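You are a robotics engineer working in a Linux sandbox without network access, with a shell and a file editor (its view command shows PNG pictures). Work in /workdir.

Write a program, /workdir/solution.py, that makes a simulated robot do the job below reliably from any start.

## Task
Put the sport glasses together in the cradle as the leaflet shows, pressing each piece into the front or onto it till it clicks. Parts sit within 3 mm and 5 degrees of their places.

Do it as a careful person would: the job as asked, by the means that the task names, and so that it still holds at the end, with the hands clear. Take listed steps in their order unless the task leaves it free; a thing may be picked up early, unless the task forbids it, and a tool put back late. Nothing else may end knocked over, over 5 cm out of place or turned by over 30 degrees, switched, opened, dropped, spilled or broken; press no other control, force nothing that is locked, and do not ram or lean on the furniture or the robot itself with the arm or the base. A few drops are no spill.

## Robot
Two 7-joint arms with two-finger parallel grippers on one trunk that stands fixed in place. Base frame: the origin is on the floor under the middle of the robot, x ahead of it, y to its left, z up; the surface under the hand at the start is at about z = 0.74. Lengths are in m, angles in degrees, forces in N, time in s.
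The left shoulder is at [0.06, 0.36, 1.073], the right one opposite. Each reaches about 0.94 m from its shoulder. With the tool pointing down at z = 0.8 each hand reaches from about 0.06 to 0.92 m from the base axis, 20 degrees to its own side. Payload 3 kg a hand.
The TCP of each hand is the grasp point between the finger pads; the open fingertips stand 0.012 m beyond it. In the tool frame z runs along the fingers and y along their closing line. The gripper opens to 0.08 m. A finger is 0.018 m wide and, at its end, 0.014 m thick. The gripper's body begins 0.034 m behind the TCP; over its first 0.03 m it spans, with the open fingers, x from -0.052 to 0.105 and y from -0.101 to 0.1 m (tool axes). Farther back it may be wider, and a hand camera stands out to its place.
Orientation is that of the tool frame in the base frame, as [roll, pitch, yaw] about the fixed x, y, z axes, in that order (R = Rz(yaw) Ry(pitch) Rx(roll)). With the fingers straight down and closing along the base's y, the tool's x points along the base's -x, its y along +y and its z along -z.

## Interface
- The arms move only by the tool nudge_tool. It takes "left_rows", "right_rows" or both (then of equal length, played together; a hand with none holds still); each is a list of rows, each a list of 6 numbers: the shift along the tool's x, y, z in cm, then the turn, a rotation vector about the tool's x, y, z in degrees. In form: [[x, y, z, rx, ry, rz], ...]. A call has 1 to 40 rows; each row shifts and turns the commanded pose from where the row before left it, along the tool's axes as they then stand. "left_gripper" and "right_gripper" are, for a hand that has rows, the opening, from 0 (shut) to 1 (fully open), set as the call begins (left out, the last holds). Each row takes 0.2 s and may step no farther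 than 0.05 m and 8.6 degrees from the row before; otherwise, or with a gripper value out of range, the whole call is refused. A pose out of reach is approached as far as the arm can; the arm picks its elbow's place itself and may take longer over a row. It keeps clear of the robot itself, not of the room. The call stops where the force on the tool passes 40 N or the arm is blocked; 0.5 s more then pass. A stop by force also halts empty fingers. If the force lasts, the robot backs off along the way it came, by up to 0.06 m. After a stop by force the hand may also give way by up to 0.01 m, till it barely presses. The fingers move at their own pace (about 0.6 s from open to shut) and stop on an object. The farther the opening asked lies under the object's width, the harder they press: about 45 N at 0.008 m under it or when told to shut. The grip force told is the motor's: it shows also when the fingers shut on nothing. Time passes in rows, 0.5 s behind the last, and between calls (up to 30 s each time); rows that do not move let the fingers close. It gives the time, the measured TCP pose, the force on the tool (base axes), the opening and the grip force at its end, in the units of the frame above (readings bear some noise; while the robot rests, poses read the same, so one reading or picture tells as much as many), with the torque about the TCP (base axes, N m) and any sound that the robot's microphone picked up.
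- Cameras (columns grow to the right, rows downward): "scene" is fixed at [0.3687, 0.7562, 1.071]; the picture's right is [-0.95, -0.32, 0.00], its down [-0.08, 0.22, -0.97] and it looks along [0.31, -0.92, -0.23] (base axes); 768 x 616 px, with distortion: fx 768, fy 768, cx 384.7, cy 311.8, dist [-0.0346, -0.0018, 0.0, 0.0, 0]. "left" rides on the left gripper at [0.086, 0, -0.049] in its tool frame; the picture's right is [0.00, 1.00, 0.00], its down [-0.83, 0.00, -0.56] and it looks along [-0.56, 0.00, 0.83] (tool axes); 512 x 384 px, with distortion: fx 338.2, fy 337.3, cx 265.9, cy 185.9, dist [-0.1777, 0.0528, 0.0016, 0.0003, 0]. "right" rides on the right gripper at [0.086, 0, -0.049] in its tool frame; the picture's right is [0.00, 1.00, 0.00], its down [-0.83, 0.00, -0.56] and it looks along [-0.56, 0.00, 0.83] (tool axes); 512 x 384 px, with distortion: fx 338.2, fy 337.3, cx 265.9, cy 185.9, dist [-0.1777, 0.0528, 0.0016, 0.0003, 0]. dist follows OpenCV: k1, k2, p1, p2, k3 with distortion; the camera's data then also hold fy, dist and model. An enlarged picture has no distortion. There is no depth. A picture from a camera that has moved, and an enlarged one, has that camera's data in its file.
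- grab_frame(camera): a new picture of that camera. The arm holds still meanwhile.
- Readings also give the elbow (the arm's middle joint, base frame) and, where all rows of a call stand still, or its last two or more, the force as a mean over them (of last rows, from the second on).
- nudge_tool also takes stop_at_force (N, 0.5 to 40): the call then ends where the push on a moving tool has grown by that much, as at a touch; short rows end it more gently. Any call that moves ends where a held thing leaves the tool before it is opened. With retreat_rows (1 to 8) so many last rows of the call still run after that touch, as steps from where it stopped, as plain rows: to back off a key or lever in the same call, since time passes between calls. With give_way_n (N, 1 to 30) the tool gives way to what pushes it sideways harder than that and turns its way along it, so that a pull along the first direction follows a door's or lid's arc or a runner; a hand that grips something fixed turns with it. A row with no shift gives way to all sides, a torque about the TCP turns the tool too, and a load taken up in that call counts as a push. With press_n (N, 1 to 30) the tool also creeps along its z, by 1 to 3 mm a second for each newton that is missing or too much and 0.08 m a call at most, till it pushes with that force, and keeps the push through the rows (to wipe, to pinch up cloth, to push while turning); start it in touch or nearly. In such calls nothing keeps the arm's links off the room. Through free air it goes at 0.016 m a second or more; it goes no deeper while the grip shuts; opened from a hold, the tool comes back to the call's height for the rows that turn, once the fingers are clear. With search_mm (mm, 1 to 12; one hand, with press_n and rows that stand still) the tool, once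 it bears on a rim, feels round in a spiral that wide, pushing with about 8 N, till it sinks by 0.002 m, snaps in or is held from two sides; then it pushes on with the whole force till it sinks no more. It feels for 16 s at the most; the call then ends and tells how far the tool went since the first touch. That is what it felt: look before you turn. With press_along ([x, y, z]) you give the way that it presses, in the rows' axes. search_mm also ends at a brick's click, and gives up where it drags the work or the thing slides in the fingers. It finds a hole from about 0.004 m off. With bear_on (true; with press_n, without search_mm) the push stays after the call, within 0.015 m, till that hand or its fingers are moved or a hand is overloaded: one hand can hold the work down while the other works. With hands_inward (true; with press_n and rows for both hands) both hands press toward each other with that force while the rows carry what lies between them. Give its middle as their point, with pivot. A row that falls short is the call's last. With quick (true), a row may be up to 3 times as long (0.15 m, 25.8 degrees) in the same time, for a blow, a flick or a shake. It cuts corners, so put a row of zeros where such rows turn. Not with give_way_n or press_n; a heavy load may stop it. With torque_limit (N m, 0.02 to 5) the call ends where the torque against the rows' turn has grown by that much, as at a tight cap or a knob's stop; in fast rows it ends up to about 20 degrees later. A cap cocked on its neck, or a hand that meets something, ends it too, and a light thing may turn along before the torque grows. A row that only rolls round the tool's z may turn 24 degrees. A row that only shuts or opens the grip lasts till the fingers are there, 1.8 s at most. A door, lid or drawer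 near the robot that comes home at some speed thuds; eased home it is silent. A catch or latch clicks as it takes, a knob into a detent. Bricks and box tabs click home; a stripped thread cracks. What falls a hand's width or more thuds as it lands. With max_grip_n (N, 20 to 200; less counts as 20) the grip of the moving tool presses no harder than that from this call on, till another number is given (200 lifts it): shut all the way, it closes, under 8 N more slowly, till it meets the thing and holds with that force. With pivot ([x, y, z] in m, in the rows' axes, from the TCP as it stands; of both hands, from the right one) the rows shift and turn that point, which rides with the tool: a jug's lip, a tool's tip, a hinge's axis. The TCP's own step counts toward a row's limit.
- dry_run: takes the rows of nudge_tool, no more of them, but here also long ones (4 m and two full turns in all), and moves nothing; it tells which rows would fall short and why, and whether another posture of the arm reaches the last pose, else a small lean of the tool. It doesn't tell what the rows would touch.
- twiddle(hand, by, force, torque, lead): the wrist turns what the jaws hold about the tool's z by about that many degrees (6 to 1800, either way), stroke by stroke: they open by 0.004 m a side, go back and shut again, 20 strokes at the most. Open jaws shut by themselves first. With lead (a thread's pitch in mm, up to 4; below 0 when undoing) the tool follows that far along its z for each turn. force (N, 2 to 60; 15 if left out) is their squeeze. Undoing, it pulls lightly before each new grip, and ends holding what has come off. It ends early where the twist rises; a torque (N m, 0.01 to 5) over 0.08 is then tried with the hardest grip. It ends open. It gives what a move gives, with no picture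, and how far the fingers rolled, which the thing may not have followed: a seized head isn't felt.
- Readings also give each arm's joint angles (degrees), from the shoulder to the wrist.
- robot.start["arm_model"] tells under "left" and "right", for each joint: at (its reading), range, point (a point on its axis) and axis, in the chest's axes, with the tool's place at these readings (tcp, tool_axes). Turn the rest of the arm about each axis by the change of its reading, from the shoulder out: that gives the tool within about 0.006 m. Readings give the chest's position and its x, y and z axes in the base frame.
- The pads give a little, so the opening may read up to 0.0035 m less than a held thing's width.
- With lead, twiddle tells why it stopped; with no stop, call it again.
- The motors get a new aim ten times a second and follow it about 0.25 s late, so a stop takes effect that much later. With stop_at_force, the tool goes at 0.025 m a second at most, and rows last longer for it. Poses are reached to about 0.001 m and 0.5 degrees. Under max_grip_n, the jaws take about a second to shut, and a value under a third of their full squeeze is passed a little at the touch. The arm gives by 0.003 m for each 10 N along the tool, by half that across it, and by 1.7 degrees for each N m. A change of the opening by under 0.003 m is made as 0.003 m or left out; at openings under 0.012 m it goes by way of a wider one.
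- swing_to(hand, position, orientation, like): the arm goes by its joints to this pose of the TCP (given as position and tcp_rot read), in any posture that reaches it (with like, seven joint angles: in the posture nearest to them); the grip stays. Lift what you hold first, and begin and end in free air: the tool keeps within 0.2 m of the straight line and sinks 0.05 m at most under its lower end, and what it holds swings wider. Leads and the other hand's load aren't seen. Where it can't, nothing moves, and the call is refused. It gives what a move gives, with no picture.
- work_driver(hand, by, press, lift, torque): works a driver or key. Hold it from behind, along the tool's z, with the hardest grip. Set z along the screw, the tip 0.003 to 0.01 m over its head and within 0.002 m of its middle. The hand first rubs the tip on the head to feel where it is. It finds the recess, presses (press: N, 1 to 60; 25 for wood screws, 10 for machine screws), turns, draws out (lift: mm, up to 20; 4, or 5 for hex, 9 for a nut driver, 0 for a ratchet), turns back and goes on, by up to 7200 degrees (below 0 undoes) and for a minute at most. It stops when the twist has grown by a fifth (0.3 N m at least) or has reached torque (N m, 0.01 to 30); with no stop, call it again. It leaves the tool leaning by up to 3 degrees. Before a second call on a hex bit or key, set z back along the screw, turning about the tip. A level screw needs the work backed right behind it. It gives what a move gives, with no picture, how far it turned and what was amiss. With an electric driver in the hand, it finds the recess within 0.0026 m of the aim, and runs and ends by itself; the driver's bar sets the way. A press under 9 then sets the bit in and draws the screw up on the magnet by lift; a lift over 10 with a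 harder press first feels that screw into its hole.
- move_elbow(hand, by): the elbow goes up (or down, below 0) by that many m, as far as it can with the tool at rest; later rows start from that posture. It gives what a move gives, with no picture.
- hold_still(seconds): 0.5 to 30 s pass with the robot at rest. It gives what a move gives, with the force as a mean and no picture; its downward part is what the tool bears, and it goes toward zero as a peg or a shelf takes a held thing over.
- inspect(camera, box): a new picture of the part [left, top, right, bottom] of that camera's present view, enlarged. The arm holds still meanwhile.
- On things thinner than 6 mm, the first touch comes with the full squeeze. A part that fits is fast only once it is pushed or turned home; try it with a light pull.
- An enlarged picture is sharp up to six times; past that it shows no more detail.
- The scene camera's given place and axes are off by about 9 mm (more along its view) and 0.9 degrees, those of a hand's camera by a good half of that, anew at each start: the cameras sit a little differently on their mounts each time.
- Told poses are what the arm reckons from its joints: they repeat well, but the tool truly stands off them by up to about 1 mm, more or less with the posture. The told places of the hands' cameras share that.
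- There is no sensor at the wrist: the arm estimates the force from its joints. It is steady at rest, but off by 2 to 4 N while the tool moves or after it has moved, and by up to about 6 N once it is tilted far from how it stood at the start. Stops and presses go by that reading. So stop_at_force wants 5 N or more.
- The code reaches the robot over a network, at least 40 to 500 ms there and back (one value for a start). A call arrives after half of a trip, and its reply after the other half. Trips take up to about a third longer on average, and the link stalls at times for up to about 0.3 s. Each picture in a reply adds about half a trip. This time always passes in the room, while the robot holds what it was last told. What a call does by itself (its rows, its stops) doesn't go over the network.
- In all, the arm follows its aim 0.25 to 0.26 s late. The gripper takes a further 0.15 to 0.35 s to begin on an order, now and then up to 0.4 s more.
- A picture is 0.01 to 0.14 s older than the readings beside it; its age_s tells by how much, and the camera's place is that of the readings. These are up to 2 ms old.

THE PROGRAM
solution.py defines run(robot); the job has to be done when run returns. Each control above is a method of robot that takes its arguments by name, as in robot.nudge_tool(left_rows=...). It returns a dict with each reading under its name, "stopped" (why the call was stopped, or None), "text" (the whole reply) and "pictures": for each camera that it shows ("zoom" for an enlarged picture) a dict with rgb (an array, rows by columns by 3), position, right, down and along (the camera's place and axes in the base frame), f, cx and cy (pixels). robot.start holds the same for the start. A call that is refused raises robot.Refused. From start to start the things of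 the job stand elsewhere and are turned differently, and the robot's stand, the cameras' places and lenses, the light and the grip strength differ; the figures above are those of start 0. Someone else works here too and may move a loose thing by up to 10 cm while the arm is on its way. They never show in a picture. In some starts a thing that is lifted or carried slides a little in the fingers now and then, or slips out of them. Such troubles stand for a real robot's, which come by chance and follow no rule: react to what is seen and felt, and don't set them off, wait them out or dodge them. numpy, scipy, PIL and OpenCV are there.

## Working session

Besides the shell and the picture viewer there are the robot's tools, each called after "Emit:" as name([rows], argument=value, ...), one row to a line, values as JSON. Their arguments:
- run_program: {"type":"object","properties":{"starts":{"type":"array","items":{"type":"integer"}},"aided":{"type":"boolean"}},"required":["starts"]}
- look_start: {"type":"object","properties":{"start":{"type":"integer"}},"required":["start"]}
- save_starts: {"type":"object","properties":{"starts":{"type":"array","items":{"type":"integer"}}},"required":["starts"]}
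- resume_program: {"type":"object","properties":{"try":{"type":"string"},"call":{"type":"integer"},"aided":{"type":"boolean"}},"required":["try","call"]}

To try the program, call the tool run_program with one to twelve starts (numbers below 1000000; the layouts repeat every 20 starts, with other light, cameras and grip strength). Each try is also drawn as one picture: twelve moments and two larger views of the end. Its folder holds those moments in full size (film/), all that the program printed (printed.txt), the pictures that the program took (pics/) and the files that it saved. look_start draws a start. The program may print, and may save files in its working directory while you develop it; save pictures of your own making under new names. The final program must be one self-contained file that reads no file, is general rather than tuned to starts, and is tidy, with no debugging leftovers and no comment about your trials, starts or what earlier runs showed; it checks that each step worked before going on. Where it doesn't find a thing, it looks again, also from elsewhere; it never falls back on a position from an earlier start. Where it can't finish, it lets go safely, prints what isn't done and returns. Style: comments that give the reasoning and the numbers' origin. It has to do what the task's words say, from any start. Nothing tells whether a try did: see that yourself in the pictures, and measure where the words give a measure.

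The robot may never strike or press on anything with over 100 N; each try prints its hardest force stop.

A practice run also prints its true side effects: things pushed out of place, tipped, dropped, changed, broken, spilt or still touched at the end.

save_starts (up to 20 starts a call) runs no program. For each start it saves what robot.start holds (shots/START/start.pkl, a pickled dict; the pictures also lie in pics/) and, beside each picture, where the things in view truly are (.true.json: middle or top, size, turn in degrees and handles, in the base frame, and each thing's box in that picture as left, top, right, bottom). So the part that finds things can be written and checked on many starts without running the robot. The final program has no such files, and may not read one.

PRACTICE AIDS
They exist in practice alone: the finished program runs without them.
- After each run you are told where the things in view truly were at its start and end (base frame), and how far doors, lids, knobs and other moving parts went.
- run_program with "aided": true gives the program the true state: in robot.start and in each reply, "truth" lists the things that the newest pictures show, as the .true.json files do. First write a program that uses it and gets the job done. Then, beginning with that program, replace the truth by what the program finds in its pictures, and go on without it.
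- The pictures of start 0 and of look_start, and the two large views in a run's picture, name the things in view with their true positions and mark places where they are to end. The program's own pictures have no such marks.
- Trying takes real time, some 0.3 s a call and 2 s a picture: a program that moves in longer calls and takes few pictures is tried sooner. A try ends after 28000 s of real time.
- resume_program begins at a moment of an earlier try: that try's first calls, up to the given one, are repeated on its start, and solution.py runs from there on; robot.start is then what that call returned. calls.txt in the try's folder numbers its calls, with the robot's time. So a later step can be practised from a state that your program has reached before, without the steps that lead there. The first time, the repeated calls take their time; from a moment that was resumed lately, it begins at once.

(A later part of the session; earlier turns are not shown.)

```bash
cd /workdir/dev; cat parts.py bench.py
```

```text
# ---------------------------------------------------------------- the parts

def prism(loop, z0, z1):
    return np.vstack([np.c_[loop, np.full(len(loop), float(z))] for z in (z0, z1)])


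def grown(loop, by):
    along = np.roll(loop, -1, 0) - loop
    along /= np.linalg.norm(along, axis=1)[:, None]
    along += np.roll(along, 1, 0)
    return loop + by * along[:, ::-1] * (1, -1) / np.linalg.norm(along, axis=1)[:, None]


LENS = np.array([
    (21.3, -16.2), (22.5, -13.8), (24, -8.6), (25.6, 3.5), (26, 9.4), (25.8, 13.9), (25.2, 17), (24.3, 17.9),
    (21.8, 19.1), (16, 20.05), (6, 20.5), (-4, 20.55), (-13, 20.25), (-18, 19.9), (-23, 19), (-25.2, 17.8),
    (-25.95, 15.2), (-25.7, 10), (-24.8, 4), (-23, -4.4), (-21.4, -9.5), (-19.6, -13.6), (-17.9, -15.9),
    (-15.6, -17.75), (-12.8, -19), (-8.8, -19.9), (-2.5, -20.5), (4.5, -20.55), (11, -20.2), (15.8, -19.3),
    (19.3, -18)])
HALF_FRONT = [block(-1, 70, 19, 27.45, 0, 4.45), block(60, 70, -16.8, 20, 0, 4.45),
              prism(grown(LENS, 4.05) + (37.2, -2.9), 0, 4.45),
              rounded_block((8.9, 44.2, 12.5), 1.8) + (70.55, 5.3, 6.25), block(26, 42, 22.3, 24.3, 4, 10.2)]


def free_edges(p):
    """Which points of the front's outline no fitted piece can hide or mimic."""
    return (p[:, 1] > 22) | (p[:, 1] < -16) | (abs(p[:, 0]) > 71) | (p[:, 1] < 2) & (abs(p[:, 0]) < 30)


def section(x, y, z, thick, wide, bevel=0.8):
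    return np.vstack([rectangle(-thick / 2, thick / 2, bevel - wide / 2, wide / 2 - bevel, 0),
                      rectangle(bevel - thick / 2, thick / 2 - bevel, -wide / 2, wide / 2, 0)]) + (x, y, z)


SHAFT = [section(0, 0, 8, 3.9, 11.1), section(1.35, 0, 58.6, 3.6, 10), section(-2.45, -2, 89.8, 3.6, 8.5),
         section(-6.9, -6, 108.5, 3.6, 7)]
STUB = np.vstack([section(-6.9, -6, 108, 3.5, 5.6, 0), section(-6.9, -6, 129.4, 3.5, 5.6, 0),
                  section(-6.9, -6, 130.2, 1.9, 4, 0)])
TEMPLE = [block(-1.95, 1.95, -4, 4, 0.3, 8.5), *map(np.vstack, zip(SHAFT, SHAFT[1:])), STUB]
SHIELD = [block(-1.45, 1.45, -6, 6, 0.3, 8.6),
          prism([(9, 8.2), (-12, 8.2), (-12, 19.3), (-9.7, 24), (-2.5, 37.1), (1.5, 40.1), (5, 41.2), (8, 40.7),
                 (9, 38.5)], -1.45, 1.45)[:, [2, 0, 1]]]


class Piece:
    """A piece of the kit.
    solids   convex bodies that give its outline, each by its corners
    bulk     boxes round it, 1 mm wider; by default one box round all
    holds    boxes whose faces along the given axis the jaws may take, each with a cost;
             from 2 on they serve only to fetch the piece
    mate, seat, travel   what it goes into, its pose there and the length of the way in
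    let_go   how far above the seat the hand must get it; below 0, it has room to slide in the jaws
    top      where to press on it
    hole     the size of the hole in its foot, if it looks the same either way up"""

    def __init__(self, name, colour, solids, bulk=None, holds=(), pose=None, side=1, mate=None, seat=(0, 0, 0),
                 travel=6.0, let_go=-2.0, top=None, hole=None, wobble=0.0, squeeze=200, only=None, post=None):
        mirror = np.diag([side, 1, 1, 1.0])
        self.name, self.colour, self.mate, self.hole, self.post = name, colour, mate, hole, post
        self.travel, self.let_go, self.wobble, self.squeeze = travel, let_go, wobble, squeeze
        self.solids = [apply(mirror, solid) for solid in solids]
        self.outlines = [Outline(self.solids, colour.feature, colour.least, only=only)]
        self.corners = np.vstack(self.solids)
        low, high = self.corners.min(0), self.corners.max(0)
        self.middle, self.size = (low + high) / 2, high - low
        self.bulk = mirror @ np.array(bulk) if bulk else np.array([box(*np.c_[low, high].ravel())])
        self.holds = [(axis, mirror @ faces, cost) for axis, faces, cost in holds]
        self.seat = shift(*apply(mirror, seat))
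        self.foot = np.array([0, 0, low[2]])
        self.top = apply(mirror, top or (0, 0, high[2]))
        self.lies = pose            # where it was last seen or put
        self.sure = pose is not None
        self.fast = False           # clicked in
        self.failed = []            # tool poses at which a grip has come to nothing

    def pose(self):
        return self.home() if self.fast else self.lies

    def home(self):
        return self.mate.pose() @ self.seat


def the_kit():
    """The cradle, and the pieces in the leaflet's order. Sizes and the places of the board's fixed
    stands were measured in calibrated pictures; the pads and ear grips may lie anywhere."""
    pins = [box(u - r, u + r, v - r, v + r, SLAB, 20) for u, v, r in ((13, 34.3, 4), (79, 8, 4), (60, -25, 4), (0, -17, 7))]
    cradle = Piece("cradle", WHITE, [block(-95, 95, -45, 45, 0, SLAB)], pose=np.eye(4),
                   bulk=[box(-96, 96, -46, 46, 0, 12), box(-86, 86, -36, 40, 0, SLAB), *mirrored(pins)])
    cradle.outlines = CRADLE
    front = Piece("front", RED, [solid * (side, 1, 1) for solid in HALF_FRONT for side in (1, -1)],
                  bulk=mirrored([box(0, 70, -28.5, 28.5, 0, 4.45), box(65.1, 76, -17.8, 28.4, 0, 12.5),
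                                 box(25, 43, 21.3, 25.3, 0, 10.5), box(8.5, 13.5, -7.5, -2.5, 0, 10.6)]),
                  holds=[(0, faces, 0) for faces in mirrored([box(66.1, 75, -2, 12, 5, 12)])],
                  pose=shift(-172.3, 99.8, 12), mate=cradle, seat=(0, 3, SLAB), let_go=-0.7, only=free_edges)
    sides = (-1, 1)
    lenses = [Piece("lens", BLUE, [prism(LENS, -1, 1)], holds=[(1, box(-8, 10, -20.5, 20.5, -1, 1), 0)],
                    pose=shift(-185 + 42.5 * side, -16.3, 15), side=side, mate=front, seat=(37.2, -2.9, 2.6),
                    travel=2.85, let_go=4.7, squeeze=20) for side in sides]
    nose_pads = [Piece("nose pad", WHITE, [rounded_block((7.2, 15, 10.9), 3.1)],
                       holds=[(0, box(-3.6, 3.6, -4.4, 4.4, -5.3, 5.3), 0), (1, box(0, 0, -7.5, 7.5, -5.3, 5.3), 0.3),
                              (2, box(-3.3, 3.3, -6, 6, -5.5, 5.5), 0)],
                       side=side, mate=front, seat=(11, -4.95, 9.95), hole=(3.2, 3.2)) for side in sides]
    brow_pads = [Piece("brow pad", BLACK, [rounded_block((43.8, 7.85, 10.8), 2.4)],
                       holds=[(0, box(-22, 22, -1, 1, -5.3, 5.3), 0.3), (1, box(-8, 8, -4, 4, -5.3, 5.3), 0),
                              (2, box(-10, 10, -3.8, 3.8, -5.5, 5.5), 0),
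                              *((axis, end, 2) for axis in (1, 2) for end in mirrored([box(12, 21, -4, 4, -5.5, 5.5)]))],
                       side=side, mate=front, seat=(34, 23.3, 9.95), hole=(16, 2.2)) for side in sides]
    shields = [Piece("side shield", BLACK, SHIELD, bulk=[box(-2.5, 2.5, -13, 10, 0, 41.2)],
                     holds=[(0, box(-1.45, 1.45, -6, 8, 22, 36), 0), (1, box(-1.4, 1.4, -12, 9, 9, 19), 1.5)],
                     pose=shift(185 + 42.5 * side, 15.5, 2.2), side=side, mate=front, seat=(70.5, -5.9, 4.5),
                     travel=8, top=(0, 5, 41.2), wobble=2) for side in sides]
    temples = [Piece("temple", RED, TEMPLE,
                     bulk=[box(-3, 4.2, -6.5, 6.5, 0, 60), box(-5.3, 4.2, -7.3, 6, 60, 90),
                           box(-9.7, 0.4, -10.5, 3.3, 90, 108), box(-9.7, -4.1, -9.8, -2.2, 108, 130.2)],
                     holds=[(axis, box(-8.65, -5.15, -8.8, -3.2, 114, 125), 0.5 * axis) for axis in (0, 1)],
                     pose=shift(185 + 42.5 * side, 95.5, 2.3), side=side, mate=front, seat=(70.5, 16.6, 4.5),
                     travel=8, top=(-6.9, -6, 130.2), wobble=3) for side in sides]
    ear_grips = [Piece("ear grip", YELLOW, [rounded_block((8.4, 11.8, 29.8), 3.2)],
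                       holds=[(0, box(-4.2, 4.2, -2.7, 2.7, -9, 9), 0), (1, box(-0.8, 0.8, -6, 6, -9, 9), 0),
                              (2, box(-3.5, 3.5, -5, 5, -15, 15), 0.5)],
                       side=side, mate=front, seat=(63.6, 10.6, 127.5), travel=22, hole=(3.6, 5.8), post=temple)
                 for side, temple in zip(sides, temples)]
    return cradle, [front, *lenses, *nose_pads, *brow_pads, *shields, *temples, *ear_grips]


def stand(u, v, wide, deep, high):
    return [box(x - wide / 2 - 1, x + wide / 2 + 1, v - deep / 2 - 1, v + deep / 2 + 1, 0, high) for x in u]


GROUND = [box(-400, 900, -330, 600, -60, TABLE), box(*BOARD, -20, 0)]
# The stands of the front, lenses, shields, temples and ear grips; the jobs next door on the left and right.
FIXTURES = [*stand((-240.5, -104.5), 100, 10, 76, 12), *stand((-227.5, -142.5), -16, 26, 26, 13.5),
            *stand((142.5, 227.5), 15.5, 21, 37, 10), *stand((142.5, 227.5), 95.5, 25, 33, 20),
            *stand((142.5, 227.5), -57, 6, 8, 14), box(-900, -335, -60, 400, TABLE, 110),
            box(320, 900, 270, 500, TABLE, 260)]


# ---------------------------------------------------------------- getting about

HOVER = 45.0        # the height over a grip or a place from which the hand looks and comes down
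LEVEL = np.array([(turn(z=yaw) @ face)[:3, :3] for yaw in range(0, 360, 4)
                  for face in (turn(), turn(x=90), turn(x=180), turn(x=-90), turn(y=90), turn(y=-90))])
ASKEW = Rotation.from_quat(np.random.default_rng(0).normal(size=(8000, 4))).as_matrix()


def levelled(T):
    """The nearest attitude with one axis upright."""
    axis = T[:3, np.argmax(np.abs(T[2, :3]))]
    hinge = np.cross(axis * np.sign(axis[2]), (0, 0, 1))
    return turn(*unit(hinge) * np.degrees(np.arcsin(np.linalg.norm(hinge)))) @ pose_of((0, 0, 0), T)


class Bench:
    """What is known of the workplace, and the moves and looks in it. One arm works at a time."""

    def __init__(self, robot):
        readings = dict(robot.start)
        self.arms = [Arm(robot, side, readings) for side in ("left", "right")]
        self.cradle, self.pieces = the_kit()
        self.leaflet = shift(0, 165, TABLE)     # its foot; till it is measured, right behind the board
        self.held, self.hold = None, None       # the piece in the hand, and its pose in the tool's frame
        self.overview = []

    def set_up(self):
        left, right = self.arms
        right.move(self.parking(right))
        left.rebase(locate_kit(left))
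        calibrate(left)
        right.rebase(inv(right.kit) @ left.kit)
        self.use(right)
        calibrate(right)
        self.survey(0)
        foot = Outline([rectangle(-200, 170, 0, 100, 0)], warmth, 0.03, only=lambda p: p[:, 1] < 1)
        view = self.arm.picture()
        found = [fit([view], [foot], shift(0, v, TABLE), (0, 30, 0, 0, 0, 8), 35) for v in (190, 230)]
        leaflet, share, _ = max(found, key=lambda f: f[1])
        if share > 0.5:
            self.leaflet = leaflet

    @staticmethod
    def parking(arm):
        return pose_of((-400 * arm.sign, -250, 450), attitude())

    def known(self, but=None):
        return [piece for piece in (self.cradle, *self.pieces)
                if piece.lies is not None and piece is not but and piece is not self.held]

    def room(self, but=None):
        """All that a hand has to keep clear of, but for the other hand."""
        leaflet = self.leaflet @ turn(x=-30) @ box(-260, 240, -5, 40, 0, 310)
        return np.array([*GROUND, *FIXTURES, leaflet, *(b for p in self.known(but) for b in p.pose() @ p.bulk)])

    def load(self):
        return self.hold @ self.held.bulk if self.held else ()

    def route(self, arm, goal, opening):
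        """The lowest free way to a pose: up, across and down."""
        other = self.arms[arm is self.arms[0]]
        room = [*self.room(), *other.boxes(self.parking(other), 80)]
        load = self.load()

        def air(A, B):
            return clearance([b for T in [A] + arm.line(A, B, 10, 4) for b in arm.boxes(T, opening, load)], room)[0]

        ways = [[raised(T, max(height - T[2, 3], 0)) for T in (arm.aim, goal)] for height in (0, 70, 110, 170, 230, 300)]
        # Those that pass near the wrist's flip come last.
        for up, over in sorted(ways, key=lambda way: -min(19, *(arm.wrist(T)[2] for T in arm.line(*way)))):
            if air(over, goal) >= 0 and air(up, over) > 8 and arm.reaches(up, over, goal, alone=arm is not self.arm):
                return up, over, goal
        return None

    def use(self, arm):
        if arm is not self.arm:
            self.go(self.arm, self.parking(self.arm))
            self.arm = arm

    def go(self, arm, goal, opening=None):
        self.use(arm)
        way = self.route(arm, goal, arm.width() if opening is None else opening)
        if way is None:
            raise Trouble("the %s arm finds no way" % arm.side)
        if opening is not None and abs(opening - arm.width()) > 3:
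            arm.move(way[0])
            arm.play([arm.aim] * 3, opening)
        arm.move(*way)

    def recover(self, trouble):
        """After any trouble: note whether the hand is empty, and get it clear."""
        print("Trying again:", trouble)
        arm, piece = self.arm, self.held
        arm.play([arm.aim] * 3)
        if piece and arm.width() < 0.8:
            below = apply(arm.pose() @ self.hold, piece.middle)[:2]
            piece.lies, self.held = resting(piece, below, turn(y=90) if piece.wobble else turn()), None
        if clearance(arm.boxes(raised(arm.aim, -10), arm.width(), self.load()), self.room())[0] < 8:
            arm.play(arm.line(arm.aim, raised(arm.aim, 35), 10))
        arm.unflip()

    # -- looking

    def without_others(self, view, piece):
        """A view with the floor, the leaflet and other things of the piece's colour ruled out."""
        view = copy.copy(view)
        ground = view.on_level(np.indices(view.hidden.shape[::-1]).T, TABLE)
        behind = apply(inv(self.leaflet), ground)
        view.hidden = view.hidden | ((ground[..., 0] < -295) | (ground[..., 1] < -225)
                                     | (behind[..., 1] > -3) & (behind[..., 0] < 205))
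        for other in self.known(piece):
            alike = other.colour is piece.colour and other.sure
            if alike or other.fast and other.mate is piece and other.let_go < 0:
                for solid in other.solids:
                    view.hide(apply(other.pose(), solid), (1 + 2 * alike) * view.scale(other.pose()[:3, 3]).clip(1, 10))
        return view

    def survey(self, turn_no):
        """Take pictures of all the table, from another place at each turn."""
        aside, yaw = ((40, 0), (-120, 0), (200, 0), (0, 25), (80, -25))[turn_no]
        arm = self.arms[aside > 0] if abs(aside) > 100 else self.arm
        self.overview = []
        for aim, row in ((-70, -115), (60, 105)):
            self.go(arm, arm.viewpoint((aside, aim, 0), 500, yaw, 10), 80)
            self.overview += [arm.picture(rectangle(u - 130, u + 130, row - 120, row + 120, 0))
                              for u in (-180, 50, 280) if abs(u - aside) < 350]

    def sightings(self, piece):
        """Places where the overview shows about as much of the piece's colour as it has, the likeliest first."""
        found = []
        for view in self.overview:
            scale = view.scale(view.on_level(np.array(view.hidden.shape[::-1]) / 2, 0))
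            for patch in blobs(self.without_others(view, piece), piece.colour, 3.2 * scale):
                place = view.on_level(patch.mean(0), 2)
                area = cv2.contourArea(cv2.convexHull(patch)) / view.scale(place) ** 2
                odd = abs(np.log((area + 1) / np.prod(np.sort(piece.size)[1:])))
                if odd < 1.3 and place[0] < 480 and place[1] < 260:
                    found.append((odd, place))
        places = []
        for _, place in sorted(found, key=lambda f: f[0]):
            if all(np.linalg.norm(place - other) > 20 for other in places):
                places.append(place)
        return places[:4]

    def look(self, piece, place, earlier=(), axis=None):
        """An enlarged picture of a place with nothing in the way, from another side than the earlier
        ones, and along an axis if one is given."""
        radius = np.linalg.norm(piece.size) / 2
        room = self.room(piece)
        options = []
        for arm, yaw, tilt, distance in itertools.product(self.arms, range(0, 360, 30), (-18, 0, 20), (160, 230, 320)):
            T = arm.viewpoint(place, distance, yaw, tilt)
            camera = T @ arm.mount
            cost = arm.strain(T) + distance / 60 + abs(tilt + 10) / 40 + 1.5 * (arm is not self.arm)
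            if cost < np.inf and clearance(arm.boxes(T, arm.width()), room)[0] > 8:
                ray = camera @ box(-1, 1, -1, 1, 30, distance - 6)
                cost += 8 * np.mean(clearance([ray], room, AROUND * radius * 0.7, 1) < 0)
                cost += sum(12 * max(camera[:3, 2] @ view.pose[:3, 2] - 0.6, 0) for view in earlier)
                cost += 0 if axis is None else 25 * max(0.65 - abs(camera[:3, 2] @ axis), 0)
                options.append((cost, arm, T))
        for _, arm, T in sorted(options, key=lambda option: option[0])[:20]:
            if self.route(arm, T, arm.width()):
                self.go(arm, T)
                return arm.picture(place + block(-1, 1, -1, 1, -0.3, 0.3) * (radius + 4))
        raise Trouble("the %s can't be looked at" % piece.name)

    def measure(self, piece, place):
        """Find out whether and how a piece lies at a place."""
        views, patches, axis = [], [], None
        for _ in range(5):
            view = self.without_others(self.look(piece, place, views, axis), piece)
            scale, pixel = view.scale(place), tuple(view.project(place))
            near = [patch for patch in blobs(view, piece.colour, 2 * scale)
                    if cv2.pointPolygonTest(cv2.convexHull(patch), pixel, True) > -8 * scale]
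            if not near:
                return False
            views.append(view)
            patches.append(max(near, key=cv2.contourArea))
            if len(views) < 3:
                continue
            found = []
            for attitudes, count, tilt in ((LEVEL, 8, 0), (ASKEW, 12, 10)):
                for guess in guesses(views[-3:], patches[-3:], piece.corners, attitudes, count):
                    T, share, _ = fit(views[-3:], piece.outlines, guess, (2, 2, 2, tilt, tilt, 10), 3)
                    found.append((share - 0.08 * (tilt > 0), T))    # two more freedoms fit a little better anyway
            share, T = max(found, key=lambda f: f[0])
            if share < 0.35:
                return False
            place, axis = apply(T, piece.middle), T[:3, 2] if piece.hole else None
            if piece.hole:
                T = hole_down(piece, T, views)
            if share > 0.6 and T is not None:
                piece.lies, piece.sure = T, True
                return True
        return False

    def find(self, piece):
        """Look for a piece where it was last, then all over the table."""
        if piece.lies is not None:
            if self.measure(piece, apply(piece.lies, piece.middle)):
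                return
            self.overview = []
        for turn_no in range(-1, 5):
            try:
                if turn_no >= 0:
                    self.survey(turn_no)
                if any(self.measure(piece, place) for place in self.sightings(piece)):
                    return
            except Trouble as trouble:
                self.recover(trouble)
        raise Lost("the %s was not found" % piece.name)

    def check(self, piece, view=None):
        """Measure anew, from where the hand is, a piece that should lie about where it was."""
        if view is None:
            view = self.arm.picture(apply(piece.lies, piece.corners), 14)
        view = self.without_others(view, piece)
        for solid in self.held.solids if self.held else ():
            view.hide(apply(view.tool @ self.hold, solid), 8)
        spread = (3, 3, 0, piece.wobble, piece.wobble, 4)
        found = []
        for aside, reach in ((AROUND[0], 2), (AROUND[0], 9), *((5 * way, 4) for way in AROUND)):
            found.append(fit([view], piece.outlines, shift(*aside) @ piece.lies, spread, reach))
            if found[-1][1] > 0.85:
                break
        T, share, _ = max(found, key=lambda f: f[1])
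        piece.sure = share > 0.45
        if piece.sure:
            piece.lies = T
        return piece.sure


def hole_down(piece, T, views):
    """Of the two poses with the same outline, the one with the hole at the foot, or None if the views
    don't tell. A hole's walls may be lit or dark, but they differ by over a third of the face's
    brightness; a plain face differs by under a sixth, once its even shading is taken off."""
    grid = np.array([(x, y, 1) for x, y in itertools.product(np.linspace(-0.5, 0.5, 21), repeat=2)])
    upside_down = 0.0
    for view in views:
        facing = unit(view.pose[:3, 3] - T[:3, 3]) @ T[:3, 2]
        face = fit([view], piece.outlines, T, (1, 1, 0, 0, 0, 0), 2)[0]
        pixels = view.project(apply(face, grid * (*np.add(piece.hole, 1.4), np.sign(facing) * piece.size[2] / 2)))
        if abs(facing) > 0.4 and view.shows(pixels).all():
            grey = sample(cv2.GaussianBlur(view.rgb.mean(-1), (0, 0), 0.15 * view.scale(T[:3, 3])), pixels)
            rest = grey - grid @ np.linalg.lstsq(grid, grey, rcond=None)[0]
            upside_down += facing * (min(np.ptp(np.percentile(rest, (3, 97))) / np.percentile(grey, 90), 0.5) - 0.25)
    if abs(upside_down) < (0.08 if len(views) < 5 else 0.01):
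        return None
    return T @ turn(x=180) if upside_down > 0 else T
```

```bash
cd /workdir/dev; cat plan.py job.py
```

```text
# ---------------------------------------------------------------- choosing a grip

Plan = namedtuple("Plan", "arm grip width opening goal")
Grip = namedtuple("Grip", "pose width opening offsets costs")
OFFSETS = np.array([(x, 0, z) for x in np.arange(-16, 16.1, 0.5) for z in np.arange(-17, 0, 0.5)])


def resting(piece, spot, axes):
    """The pose of a piece with its middle over a spot and its lowest point on the board."""
    T = pose_of((0, 0, 0), axes)
    return shift(*spot - apply(T, piece.middle)[:2], -apply(T, piece.corners)[:, 2].min()) @ T


class Planner:
    """Finds the next grip on a piece. If no single grip takes it to its seat, it is stood on its foot
    on the board; failing that, it is laid there so that the next grip can do one or the other."""

    def __init__(self, bench, piece):
        self.bench, self.piece, self.room = bench, piece, bench.room(piece)
        self.out_of_reach, self.prospects = [], {}
        self.hinge = np.eye(3)[np.argmax(piece.size[:2])]
        # The hand can't lean by a full right angle. But a pad falls over only from 32 degrees on,
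        # so it may be let go 13 degrees short.
        self.tips = [(0, turn()), (0.5, turn(*13 * self.hinge)), (0.5, turn(*-13 * self.hinge))]
        # Two spots on the empty front of the board, near its middle and far from loose pieces.
        others = [other.pose()[:2, 3] for other in bench.known(piece)]
        spots = [np.array([u, v]) for u in range(-200, 201, 40) for v in (-155, -120)]
        spots.sort(key=lambda spot: 0.15 * abs(spot[0]) + 0.2 * spot[1]
                   - min(110, *(np.linalg.norm(spot - other) for other in others)))
        spots = spots[0], next(spot for spot in spots if np.linalg.norm(spot - spots[0]) > 70)
        self.places = [(0.3 * k, spot, turn(z=yaw)) for k, spot in enumerate(spots) for yaw in range(0, 360, 45)]

    def grips(self, lies, pose, fetching):
        """The free grips that are square to a pose, which the piece takes on as the jaws shut. Each has a
        tool pose in the piece's frame, and the offsets from it at which the pads still bite, with a
        cost that grows as they cover less of the faces."""
        piece, square = self.piece, pose is lies
        before, after = (np.array([*self.room, *T @ piece.bulk]) for T in (lies, pose))
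        for axis, faces, dislike in (hold for hold in piece.holds if fetching or hold[2] < 2):
            width = 2 * abs(faces[axis, axis])
            points = np.insert(list(itertools.product(np.linspace(-1, 1, 9), repeat=2)), axis, 0, 1) @ faces[:3, :3]
            for closing, angle in itertools.product((np.eye(3)[axis], -np.eye(3)[axis]), range(0, 360, 5)):
                ahead = np.roll(closing, 1)
                G = shift(*faces[:3, 3]) @ turn(*closing * angle)
                G[:3, :3] = G[:3, :3] @ np.column_stack([np.cross(closing, ahead), closing, ahead])
                T = pose @ G
                if slant(T) > SLANT:
                    continue
                x, _, z = np.moveaxis(points @ G[:3, :3] - OFFSETS[:, None], -1, 0)
                bite = np.minimum(FINGER - np.abs(x), FINGER - np.abs(z - TIP + FINGER)).clip(0)
                good = ((bite.max(1) > min(1.9, 0.6 * piece.size.min())) & (square | (abs(OFFSETS[:, 0]) < 3))
                        & self.free(T, [*fingers(width + 3), *HAND], after, OFFSETS))
                offsets, costs = OFFSETS[good], dislike - 2 * np.log(np.sqrt(bite[good]).mean(1))
                for air in (6, 2.5) if square else (6, 14, 22):
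                    if not len(offsets):
                        break
                    opening = min(width + 2 * air, 80)
                    free = self.free(T, fingers(opening), before, offsets)
                    if free.any():
                        yield Grip(G, width, opening, offsets[free], costs[free] + (air < 6))
                    offsets, costs = offsets[~free], costs[~free]

    @staticmethod
    def free(T, boxes, room, offsets):
        return clearance(T @ np.array(boxes), room, offsets @ T[:3, :3].T, 1) > 0.25

    def reaches(self, arm, start, end):
        """Ask the robot, and remember which end it refused."""
        if any(arm is who and gap(T, pose)[0] < 30 and gap(T, pose)[1] < 4
               for who, T in self.out_of_reach for pose in (start, end)):
            return False
        taking, idle = (raised(start, HOVER), start, raised(start, 100)), arm is not self.bench.arm
        if arm.reaches(*taking, raised(end, HOVER), end, alone=idle):
            return True
        self.out_of_reach.append((arm, end if arm.reaches(*taking, alone=idle) else start))
        return False

    def transfer(self, lies, goals, pose=None, fetching=False):
        """The best way to take the piece in one grip to one of some goals, each with a cost."""
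        pose = lies if pose is None else pose
        options = []
        for grip in self.grips(lies, pose, fetching):
            start = pose @ grip.pose
            again = 2 * sum(gap(start, T)[0] < 25 and gap(start, T)[1] < 20 for T in self.piece.failed)
            for arm in self.bench.arms:
                effort = arm.strain(start) + again + 0.3 * (arm is not self.bench.arm)
                for cost, goal in goals if effort < np.inf else ():
                    end = goal @ grip.pose
                    if slant(end) <= SLANT and abs(end[2, 1]) < 0.2:
                        options.append((cost + effort + arm.strain(end), arm, grip, goal))
        # An option is queued by the least it can cost; the true cost is worked out when it heads the queue.
        queue = [(cost + grip.costs.min(), k, None) for k, (cost, _, grip, _) in enumerate(options) if cost < np.inf]
        heapq.heapify(queue)
        while queue:
            _, k, offset = heapq.heappop(queue)
            cost, arm, grip, goal = options[k]
            if offset is None:
                end = raised(goal @ grip.pose, 0.3)
                hand = [*inv(end) @ np.array(arm.boxes(end, grip.width + 6)), *fingers(grip.width)]
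                costs = np.where(self.free(end, hand, self.room, grip.offsets), grip.costs, np.inf)
                offset = grip.offsets[np.argmin(costs)]
                start = pose @ grip.pose @ shift(*offset)
                if costs.min() < np.inf and clearance([b for h in range(0, 121, 20) for b in arm.boxes(
                        raised(start, h), grip.opening)], self.room)[0] > 0:
                    heapq.heappush(queue, (cost + costs.min() + (fetching and self.outlook(goal)), k, offset))
                continue
            start, end = (T @ grip.pose @ shift(*offset) for T in (pose, goal))
            if self.reaches(arm, start, end):
                return Plan(arm, inv(lies) @ start, grip.width if pose is lies else None, grip.opening,
                            goal @ inv(pose) @ lies)
        return None

    def to_seat(self, lies):
        seat = raised(self.piece.home(), self.piece.let_go - 0.3)
        return self.transfer(lies, [(0, seat @ turn(z=yaw)) for yaw in ((0, 180) if self.piece.hole else (0,))])

    def to_foot(self, lies):
        if self.piece.hole and self.piece.size[2] < 15 and on_board(self.piece, lies) and abs(lies[2, 2]) < 0.5:
            return self.transfer(lies, [(cost + extra, resting(self.piece, spot, yaw @ tip))
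                                        for cost, spot, yaw in self.places for extra, tip in self.tips])
        return None

    def outlook(self, goal):
        """The cost of laying the piece where the next grip gets it no further."""
        lies = resting(self.piece, apply(goal, self.piece.middle)[:2], levelled(goal))
        key = tuple(np.round(lies[:3, 2:].ravel(), 1))
        if key not in self.prospects:
            self.prospects[key] = 0 if self.to_foot(lies) or self.to_seat(lies) else 8
        return self.prospects[key]

    def to_board(self, lies):
        piece, level = self.piece, levelled(lies)
        goals = [(cost + 3, resting(piece, spot, yaw @ level)) for cost, spot, yaw in self.places]
        if piece.size[2] > piece.size.min() and level[2, 2] < 0.5:
            goals += [(cost + extra, resting(piece, spot, yaw @ turn(*way * self.hinge) @ tip))
                      for (cost, spot, yaw), way in itertools.product(self.places, (90, -90))
                      for extra, tip in self.tips[:3 if level[2, 2] < -0.5 else 1]]
        # If no grip is square to the piece, another will do: the jaws turn it as they shut.
        squared = (pose_of(apply(lies, piece.middle), turn(z=yaw) @ level) @ shift(*-piece.middle)
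                   for yaw in sorted(range(-56, 57, 8), key=abs))
        plans = (self.transfer(lies, goals, pose, True) for pose in (lies, *squared))
        plan = next(filter(None, plans), None)
        if plan is None:
            raise Trouble("no grip on the %s is free" % piece.name)
        return plan


def on_board(piece, T):
    return gap(levelled(T), T)[1] < 6 and abs(apply(T, piece.corners)[:, 2].min()) < 2.5


def plan_step(bench, piece, to_seat=True):
    """The next grip on a piece, and whether it takes it to its seat."""
    lowest = apply(piece.lies, piece.corners)[:, 2].min()
    if on_board(piece, piece.lies) and (piece.hole or lowest < 0):
        piece.lies = resting(piece, apply(piece.lies, piece.middle)[:2], levelled(piece.lies))
    elif lowest < TABLE:
        piece.lies = raised(piece.lies, TABLE - lowest)
    planner = Planner(bench, piece)
    plan = planner.to_seat(piece.lies) if to_seat else None
    return (plan, True) if plan else (planner.to_foot(piece.lies) or planner.to_board(piece.lies), False)


# ---------------------------------------------------------------- the job

class Job(Bench):

    def pick(self, piece, plan):
        """Look at the piece from right over the grip, take it and lift it."""
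        arm, planned = plan.arm, piece.lies @ plan.grip
        piece.failed.append(planned)
        self.go(arm, raised(planned, HOVER), plan.opening)
        if not self.check(piece):
            raise Trouble("the %s is not where it was" % piece.name)
        T = piece.lies @ plan.grip
        if gap(planned, T)[0] > 2.5 or gap(planned, T)[1] > 4:
            piece.failed.pop()
            return False
        # Come down along the pads. Fingertips that are to skim the ground feel for it.
        up = unit((0, 0, 1) - T[:3, 1] * T[2, 1])
        skims = clearance(T @ np.array(fingers(plan.opening)), GROUND)[0]
        beyond = 5.0 * (skims < 1.5)
        aim = arm.creep(T, [shift(*up * height) @ T for height in (24, 12, 4)])
        short = arm.touch(shift(*up * -beyond) @ aim) - beyond
        piece.sure = False
        if short > 3:
            raise Trouble("the fingers met something over the %s" % piece.name)
        if beyond:
            T = raised(T, short + skims)
            arm.move(raised(arm.aim, 0.4))
        arm.jaws(0, max_grip_n=piece.squeeze)
        x, _, z = (inv(arm.pose()) @ T)[:3, 3]
        # The pads give by up to 3.5 mm, as stated.
        if arm.width() < 0.8 or plan.width and not -3.6 < arm.width() - plan.width < 1.5:
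            arm.jaws(plan.opening)
            raise Trouble("the jaws missed the %s" % piece.name)
        self.held, self.hold = piece, shift(x, 0, z) @ inv(plan.grip)
        self.overview = []
        arm.move(raised(arm.aim, 20), step=7)
        arm.move(raised(arm.aim, HOVER - 20), step=15)
        if arm.width() < 0.8:
            raise Trouble("the %s slipped out" % piece.name)
        piece.failed.pop()
        return True

    def check_hold(self, hover):
        """See how the piece's foot sits in the jaws, against the plain board before the cradle. One picture
        can't tell a shift along the line of sight, so the likelier causes are tried first: a temple swings
        about the pads, anything else slides along its own axis."""
        arm, piece = self.arm, self.held
        foot = apply(hover @ self.hold, piece.foot)
        behind = foot - self.sight(hover) * foot[2]
        self.go(arm, shift(y=-70 - behind[1]) @ hover)
        T, high = arm.pose() @ self.hold, piece.foot[2] + (10 if piece.wobble else 40)
        view = arm.picture(apply(T, piece.corners[piece.corners[:, 2] < high]), 18)
        outline = Outline(piece.solids, piece.colour.feature, piece.colour.least, only=lambda p: p[:, 2] < high)
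        closing = view.tool[:3, 1]
        across = unit(np.cross(closing, T[:3, 2]))
        pads = pose_of(apply(view.tool, (0, 0, 6)), np.column_stack([across, closing, np.cross(across, closing)]))
        swung, slid = (0, 0.3, 0, 1, 4, 0.5), (0, 0.5, 4, 1, 0.5, 1)
        found = []
        for doubt, spread in enumerate((swung if piece.size[2] > 100 else slid, (0, 0.5, 4, 1, 8, 2), (4, 0.5, 4, 1, 8, 2))):
            for reach in (2, 5, 12):
                seen, share, _ = fit([view], [outline], T, spread, reach, pads)
                found.append((share - 0.15 * doubt, seen))
        share, seen = max(found, key=lambda f: f[0])
        if share > 0.35:
            self.hold = inv(view.tool) @ seen

    def sight(self, T):
        """The way from the held piece's foot to the camera, for each mm of height; upright if it is nearly level."""
        way = unit((T @ self.arm.mount)[:3, 3] - apply(T @ self.hold, self.held.foot))
        return way / way[2] if way[2] > 0.4 else np.array([0, 0, 1.0])

    def release(self, piece):
        arm = self.arm
        piece.lies, self.held = arm.pose() @ self.hold, None
        arm.jaws(arm.width() + 6.5)
        arm.move(raised(arm.aim, 25), step=9)
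        arm.move(raised(arm.aim, HOVER - 25))

    def put_down(self, piece, goal):
        T = goal @ inv(self.hold)
        self.go(self.arm, raised(T, HOVER))
        self.arm.touch(raised(self.arm.creep(T, [raised(T, 32), raised(T, 21)]), -10))
        self.release(piece)
        piece.lies = goal

    def feel_in(self, piece, T):
        """Lower the held piece till it enters its seat, and tell whether it did. A tall piece would swing
        in the jaws or tip the glasses if it were rubbed about, so it is lifted and tried at spots all round."""
        arm, spots = self.arm, list(1.1 * AROUND)
        for _ in range(9):
            spot = shift(*spots[0]) @ T
            stops = [raised(spot, piece.travel + height) for height in (14, 8, 5, 2.5)]
            height = arm.touch(raised(arm.creep(spot, stops, apply(self.hold, piece.foot)), -5), 8) - 5
            if piece.let_go > 0 or height < piece.travel - 3:
                return height < max(piece.let_go + 2.5, piece.travel)
            if height > piece.travel + 2:
                # The foot is lower than it seemed, so it is farther along the line of sight.
                T = shift(*self.sight(T) * (height - piece.travel)) @ T
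            elif T[2, 3] < 100:
                return self.rub_in(T[2, 3] + piece.travel - 3)
            else:
                spots.append(spots.pop(0))
            arm.move(raised(arm.aim, 5))
        return False

    def rub_in(self, depth):
        """Rub the piece on the rim in widening circles till the tool drops under a depth. Aiming 4.5 mm too
        low makes the arm a spring of 9 N. Each circle ends at the middle, so the loose cradle isn't dragged off."""
        arm, middle = self.arm, self.arm.aim
        for count, radius in enumerate(np.arange(1.0, 3.5, 0.35)):
            pressed = raised(middle, arm.pose()[2, 3] - middle[2, 3] - 4.5)
            circle = [shift(*radius * turn(z=angle + 140 * count)[:3, 0]) @ pressed for angle in range(0, 440, 36)]
            arm.play([pressed, *circle, pressed])
            if arm.pose()[2, 3] < depth:
                return True
        return False

    def sight_post(self, piece, seat, hover):
        """Measure the seat on the end of a fitted temple, from two places beside each other."""
        stub, views = piece.post.solids[-1], []
        for aside in (-35, 35):
            self.arm.move(raised(hover, 15) @ shift(y=aside))
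            views.append(self.without_others(self.arm.picture(apply(piece.post.pose(), stub), 10), piece.post))
        outline = Outline(piece.post.solids[-2:], RED.feature, RED.least, only=lambda p: p[:, 2] > 105)
        T, share, _ = fit(views, [outline], piece.post.pose(), (4, 4, 2, 0, 0, 0), 6, slack=0)
        if share < 0.5:
            raise Trouble("the temple's end was not seen")
        return T @ inv(piece.post.pose()) @ seat

    def press_home(self, piece):
        """Press on a piece that stands in its seat with the shut fingers."""
        arm, top = self.arm, apply(piece.home(), piece.top)
        room = self.room(piece)
        poses = [pose_of(top, attitude(yaw, tilt)) @ shift(-FINGER if tilt else 0, 0, -TIP)
                 for yaw in range(0, 360, 30) for tilt in (0, -15)]
        poses = [T for T in poses if clearance(arm.boxes(raised(T, 1.5), 0), room)[0] > 0]
        for T in sorted(poses, key=lambda T: arm.strain(T) + 30 * T[2, 2]):
            if self.route(arm, raised(T, HOVER), 0):
                self.go(arm, raised(T, HOVER), 0)
                clicks = arm.clicks
                for force in (27, 34):
                    aim = arm.creep(T, [raised(T, piece.travel + 6)])
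                    arm.touch(raised(aim, -25), force)
                    if arm.clicks > clicks:
                        break
                arm.move(raised(T, HOVER), step=15)
                return

    def insert(self, piece, plan):
        arm, front = self.arm, self.pieces[0]
        twin = turn(z=180 * (gap(piece.home(), plan.goal)[1] > 90))

        def tool_for(seat):
            return seat @ twin @ inv(self.hold)

        self.check_hold(raised(tool_for(piece.home()), HOVER))
        self.go(arm, raised(tool_for(piece.home()), HOVER))
        if arm.width() < 0.8:
            raise Trouble("the %s slipped out" % piece.name)
        if not piece.post and not self.check(piece.mate):
            raise Trouble("the %s is not where it was" % piece.mate.name)
        seat = self.sight_post(piece, piece.home(), arm.aim) if piece.post else piece.home()
        clicks, unloaded = arm.clicks, arm.force()[2]
        if not self.feel_in(piece, tool_for(seat)) and arm.clicks == clicks:
            raise Trouble("the %s did not go in" % piece.name)
        if piece is not front and piece.let_go < 0 and arm.clicks == clicks:
            arm.touch(raised(arm.aim, -piece.travel - 18), np.clip(27 - arm.force()[2] + unloaded, 12, 27))
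        self.release(piece)
        if piece is front:
            piece.lies = piece.home()
            if not self.check(piece, self.look(piece, piece.lies[:3, 3])) or gap(piece.lies, piece.home())[0] > 3:
                raise Trouble("the front does not lie in the cradle")
            return
        if arm.clicks == clicks:
            self.press_home(piece)
        if arm.clicks == clicks:
            raise Trouble("the %s did not click" % piece.name)
        piece.fast = piece.sure = True

    def handle(self, piece, to_seat=True):
        """Take a piece to its seat, grip by grip, or just to the front of the board."""
        misses = 0
        for _ in range(16):
            try:
                if not self.held:
                    misses = 0
                    for thing in (self.cradle, self.pieces[0], piece):
                        if not thing.sure:
                            self.find(thing)
                    plan, seats = plan_step(self, piece, to_seat)
                    if not self.pick(piece, plan):
                        continue
                if misses >= 2 and not piece.wobble:
                    self.put_down(piece, piece.lies)
                elif seats:
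                    return self.insert(piece, plan)
                else:
                    self.put_down(piece, plan.goal)
                    if not to_seat:
                        return self.find(piece)
            except Trouble as trouble:
                misses += 1
                self.recover(trouble)
        raise Lost("the %s could not be fitted" % piece.name)

    def assemble(self):
        self.set_up()
        # All loose pieces are found first, for each is in the way of the others.
        for piece in self.pieces:
            if not piece.sure:
                self.find(piece)
        ear_grips = [piece for piece in self.pieces if piece.post]
        for piece in self.pieces:
            # Fitted temples keep the hand, which is 210 mm wide, from what lies near them.
            for ear_grip in ear_grips if piece is ear_grips[0].post else ():
                if any(np.linalg.norm((ear_grip.lies - other.home())[:2, 3]) < 140 for other in ear_grips):
                    self.handle(ear_grip, to_seat=False)
            self.handle(piece)

    def leave(self):
        """Put down what is still in the hand, and take the hand away."""
        try:
            if self.held:
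                self.put_down(self.held, self.held.lies)
            self.go(self.arm, self.parking(self.arm))
        except Trouble as trouble:
            print("The hand is not parked:", trouble)


def run(robot):
    job = Job(robot)
    try:
        job.assemble()
    except (Trouble, Lost, robot.Refused) as reason:
        print("Giving up: %s. Not fitted: %s." % (reason, ", ".join(p.name for p in job.pieces[1:] if not p.fast)))
    job.leave()
```

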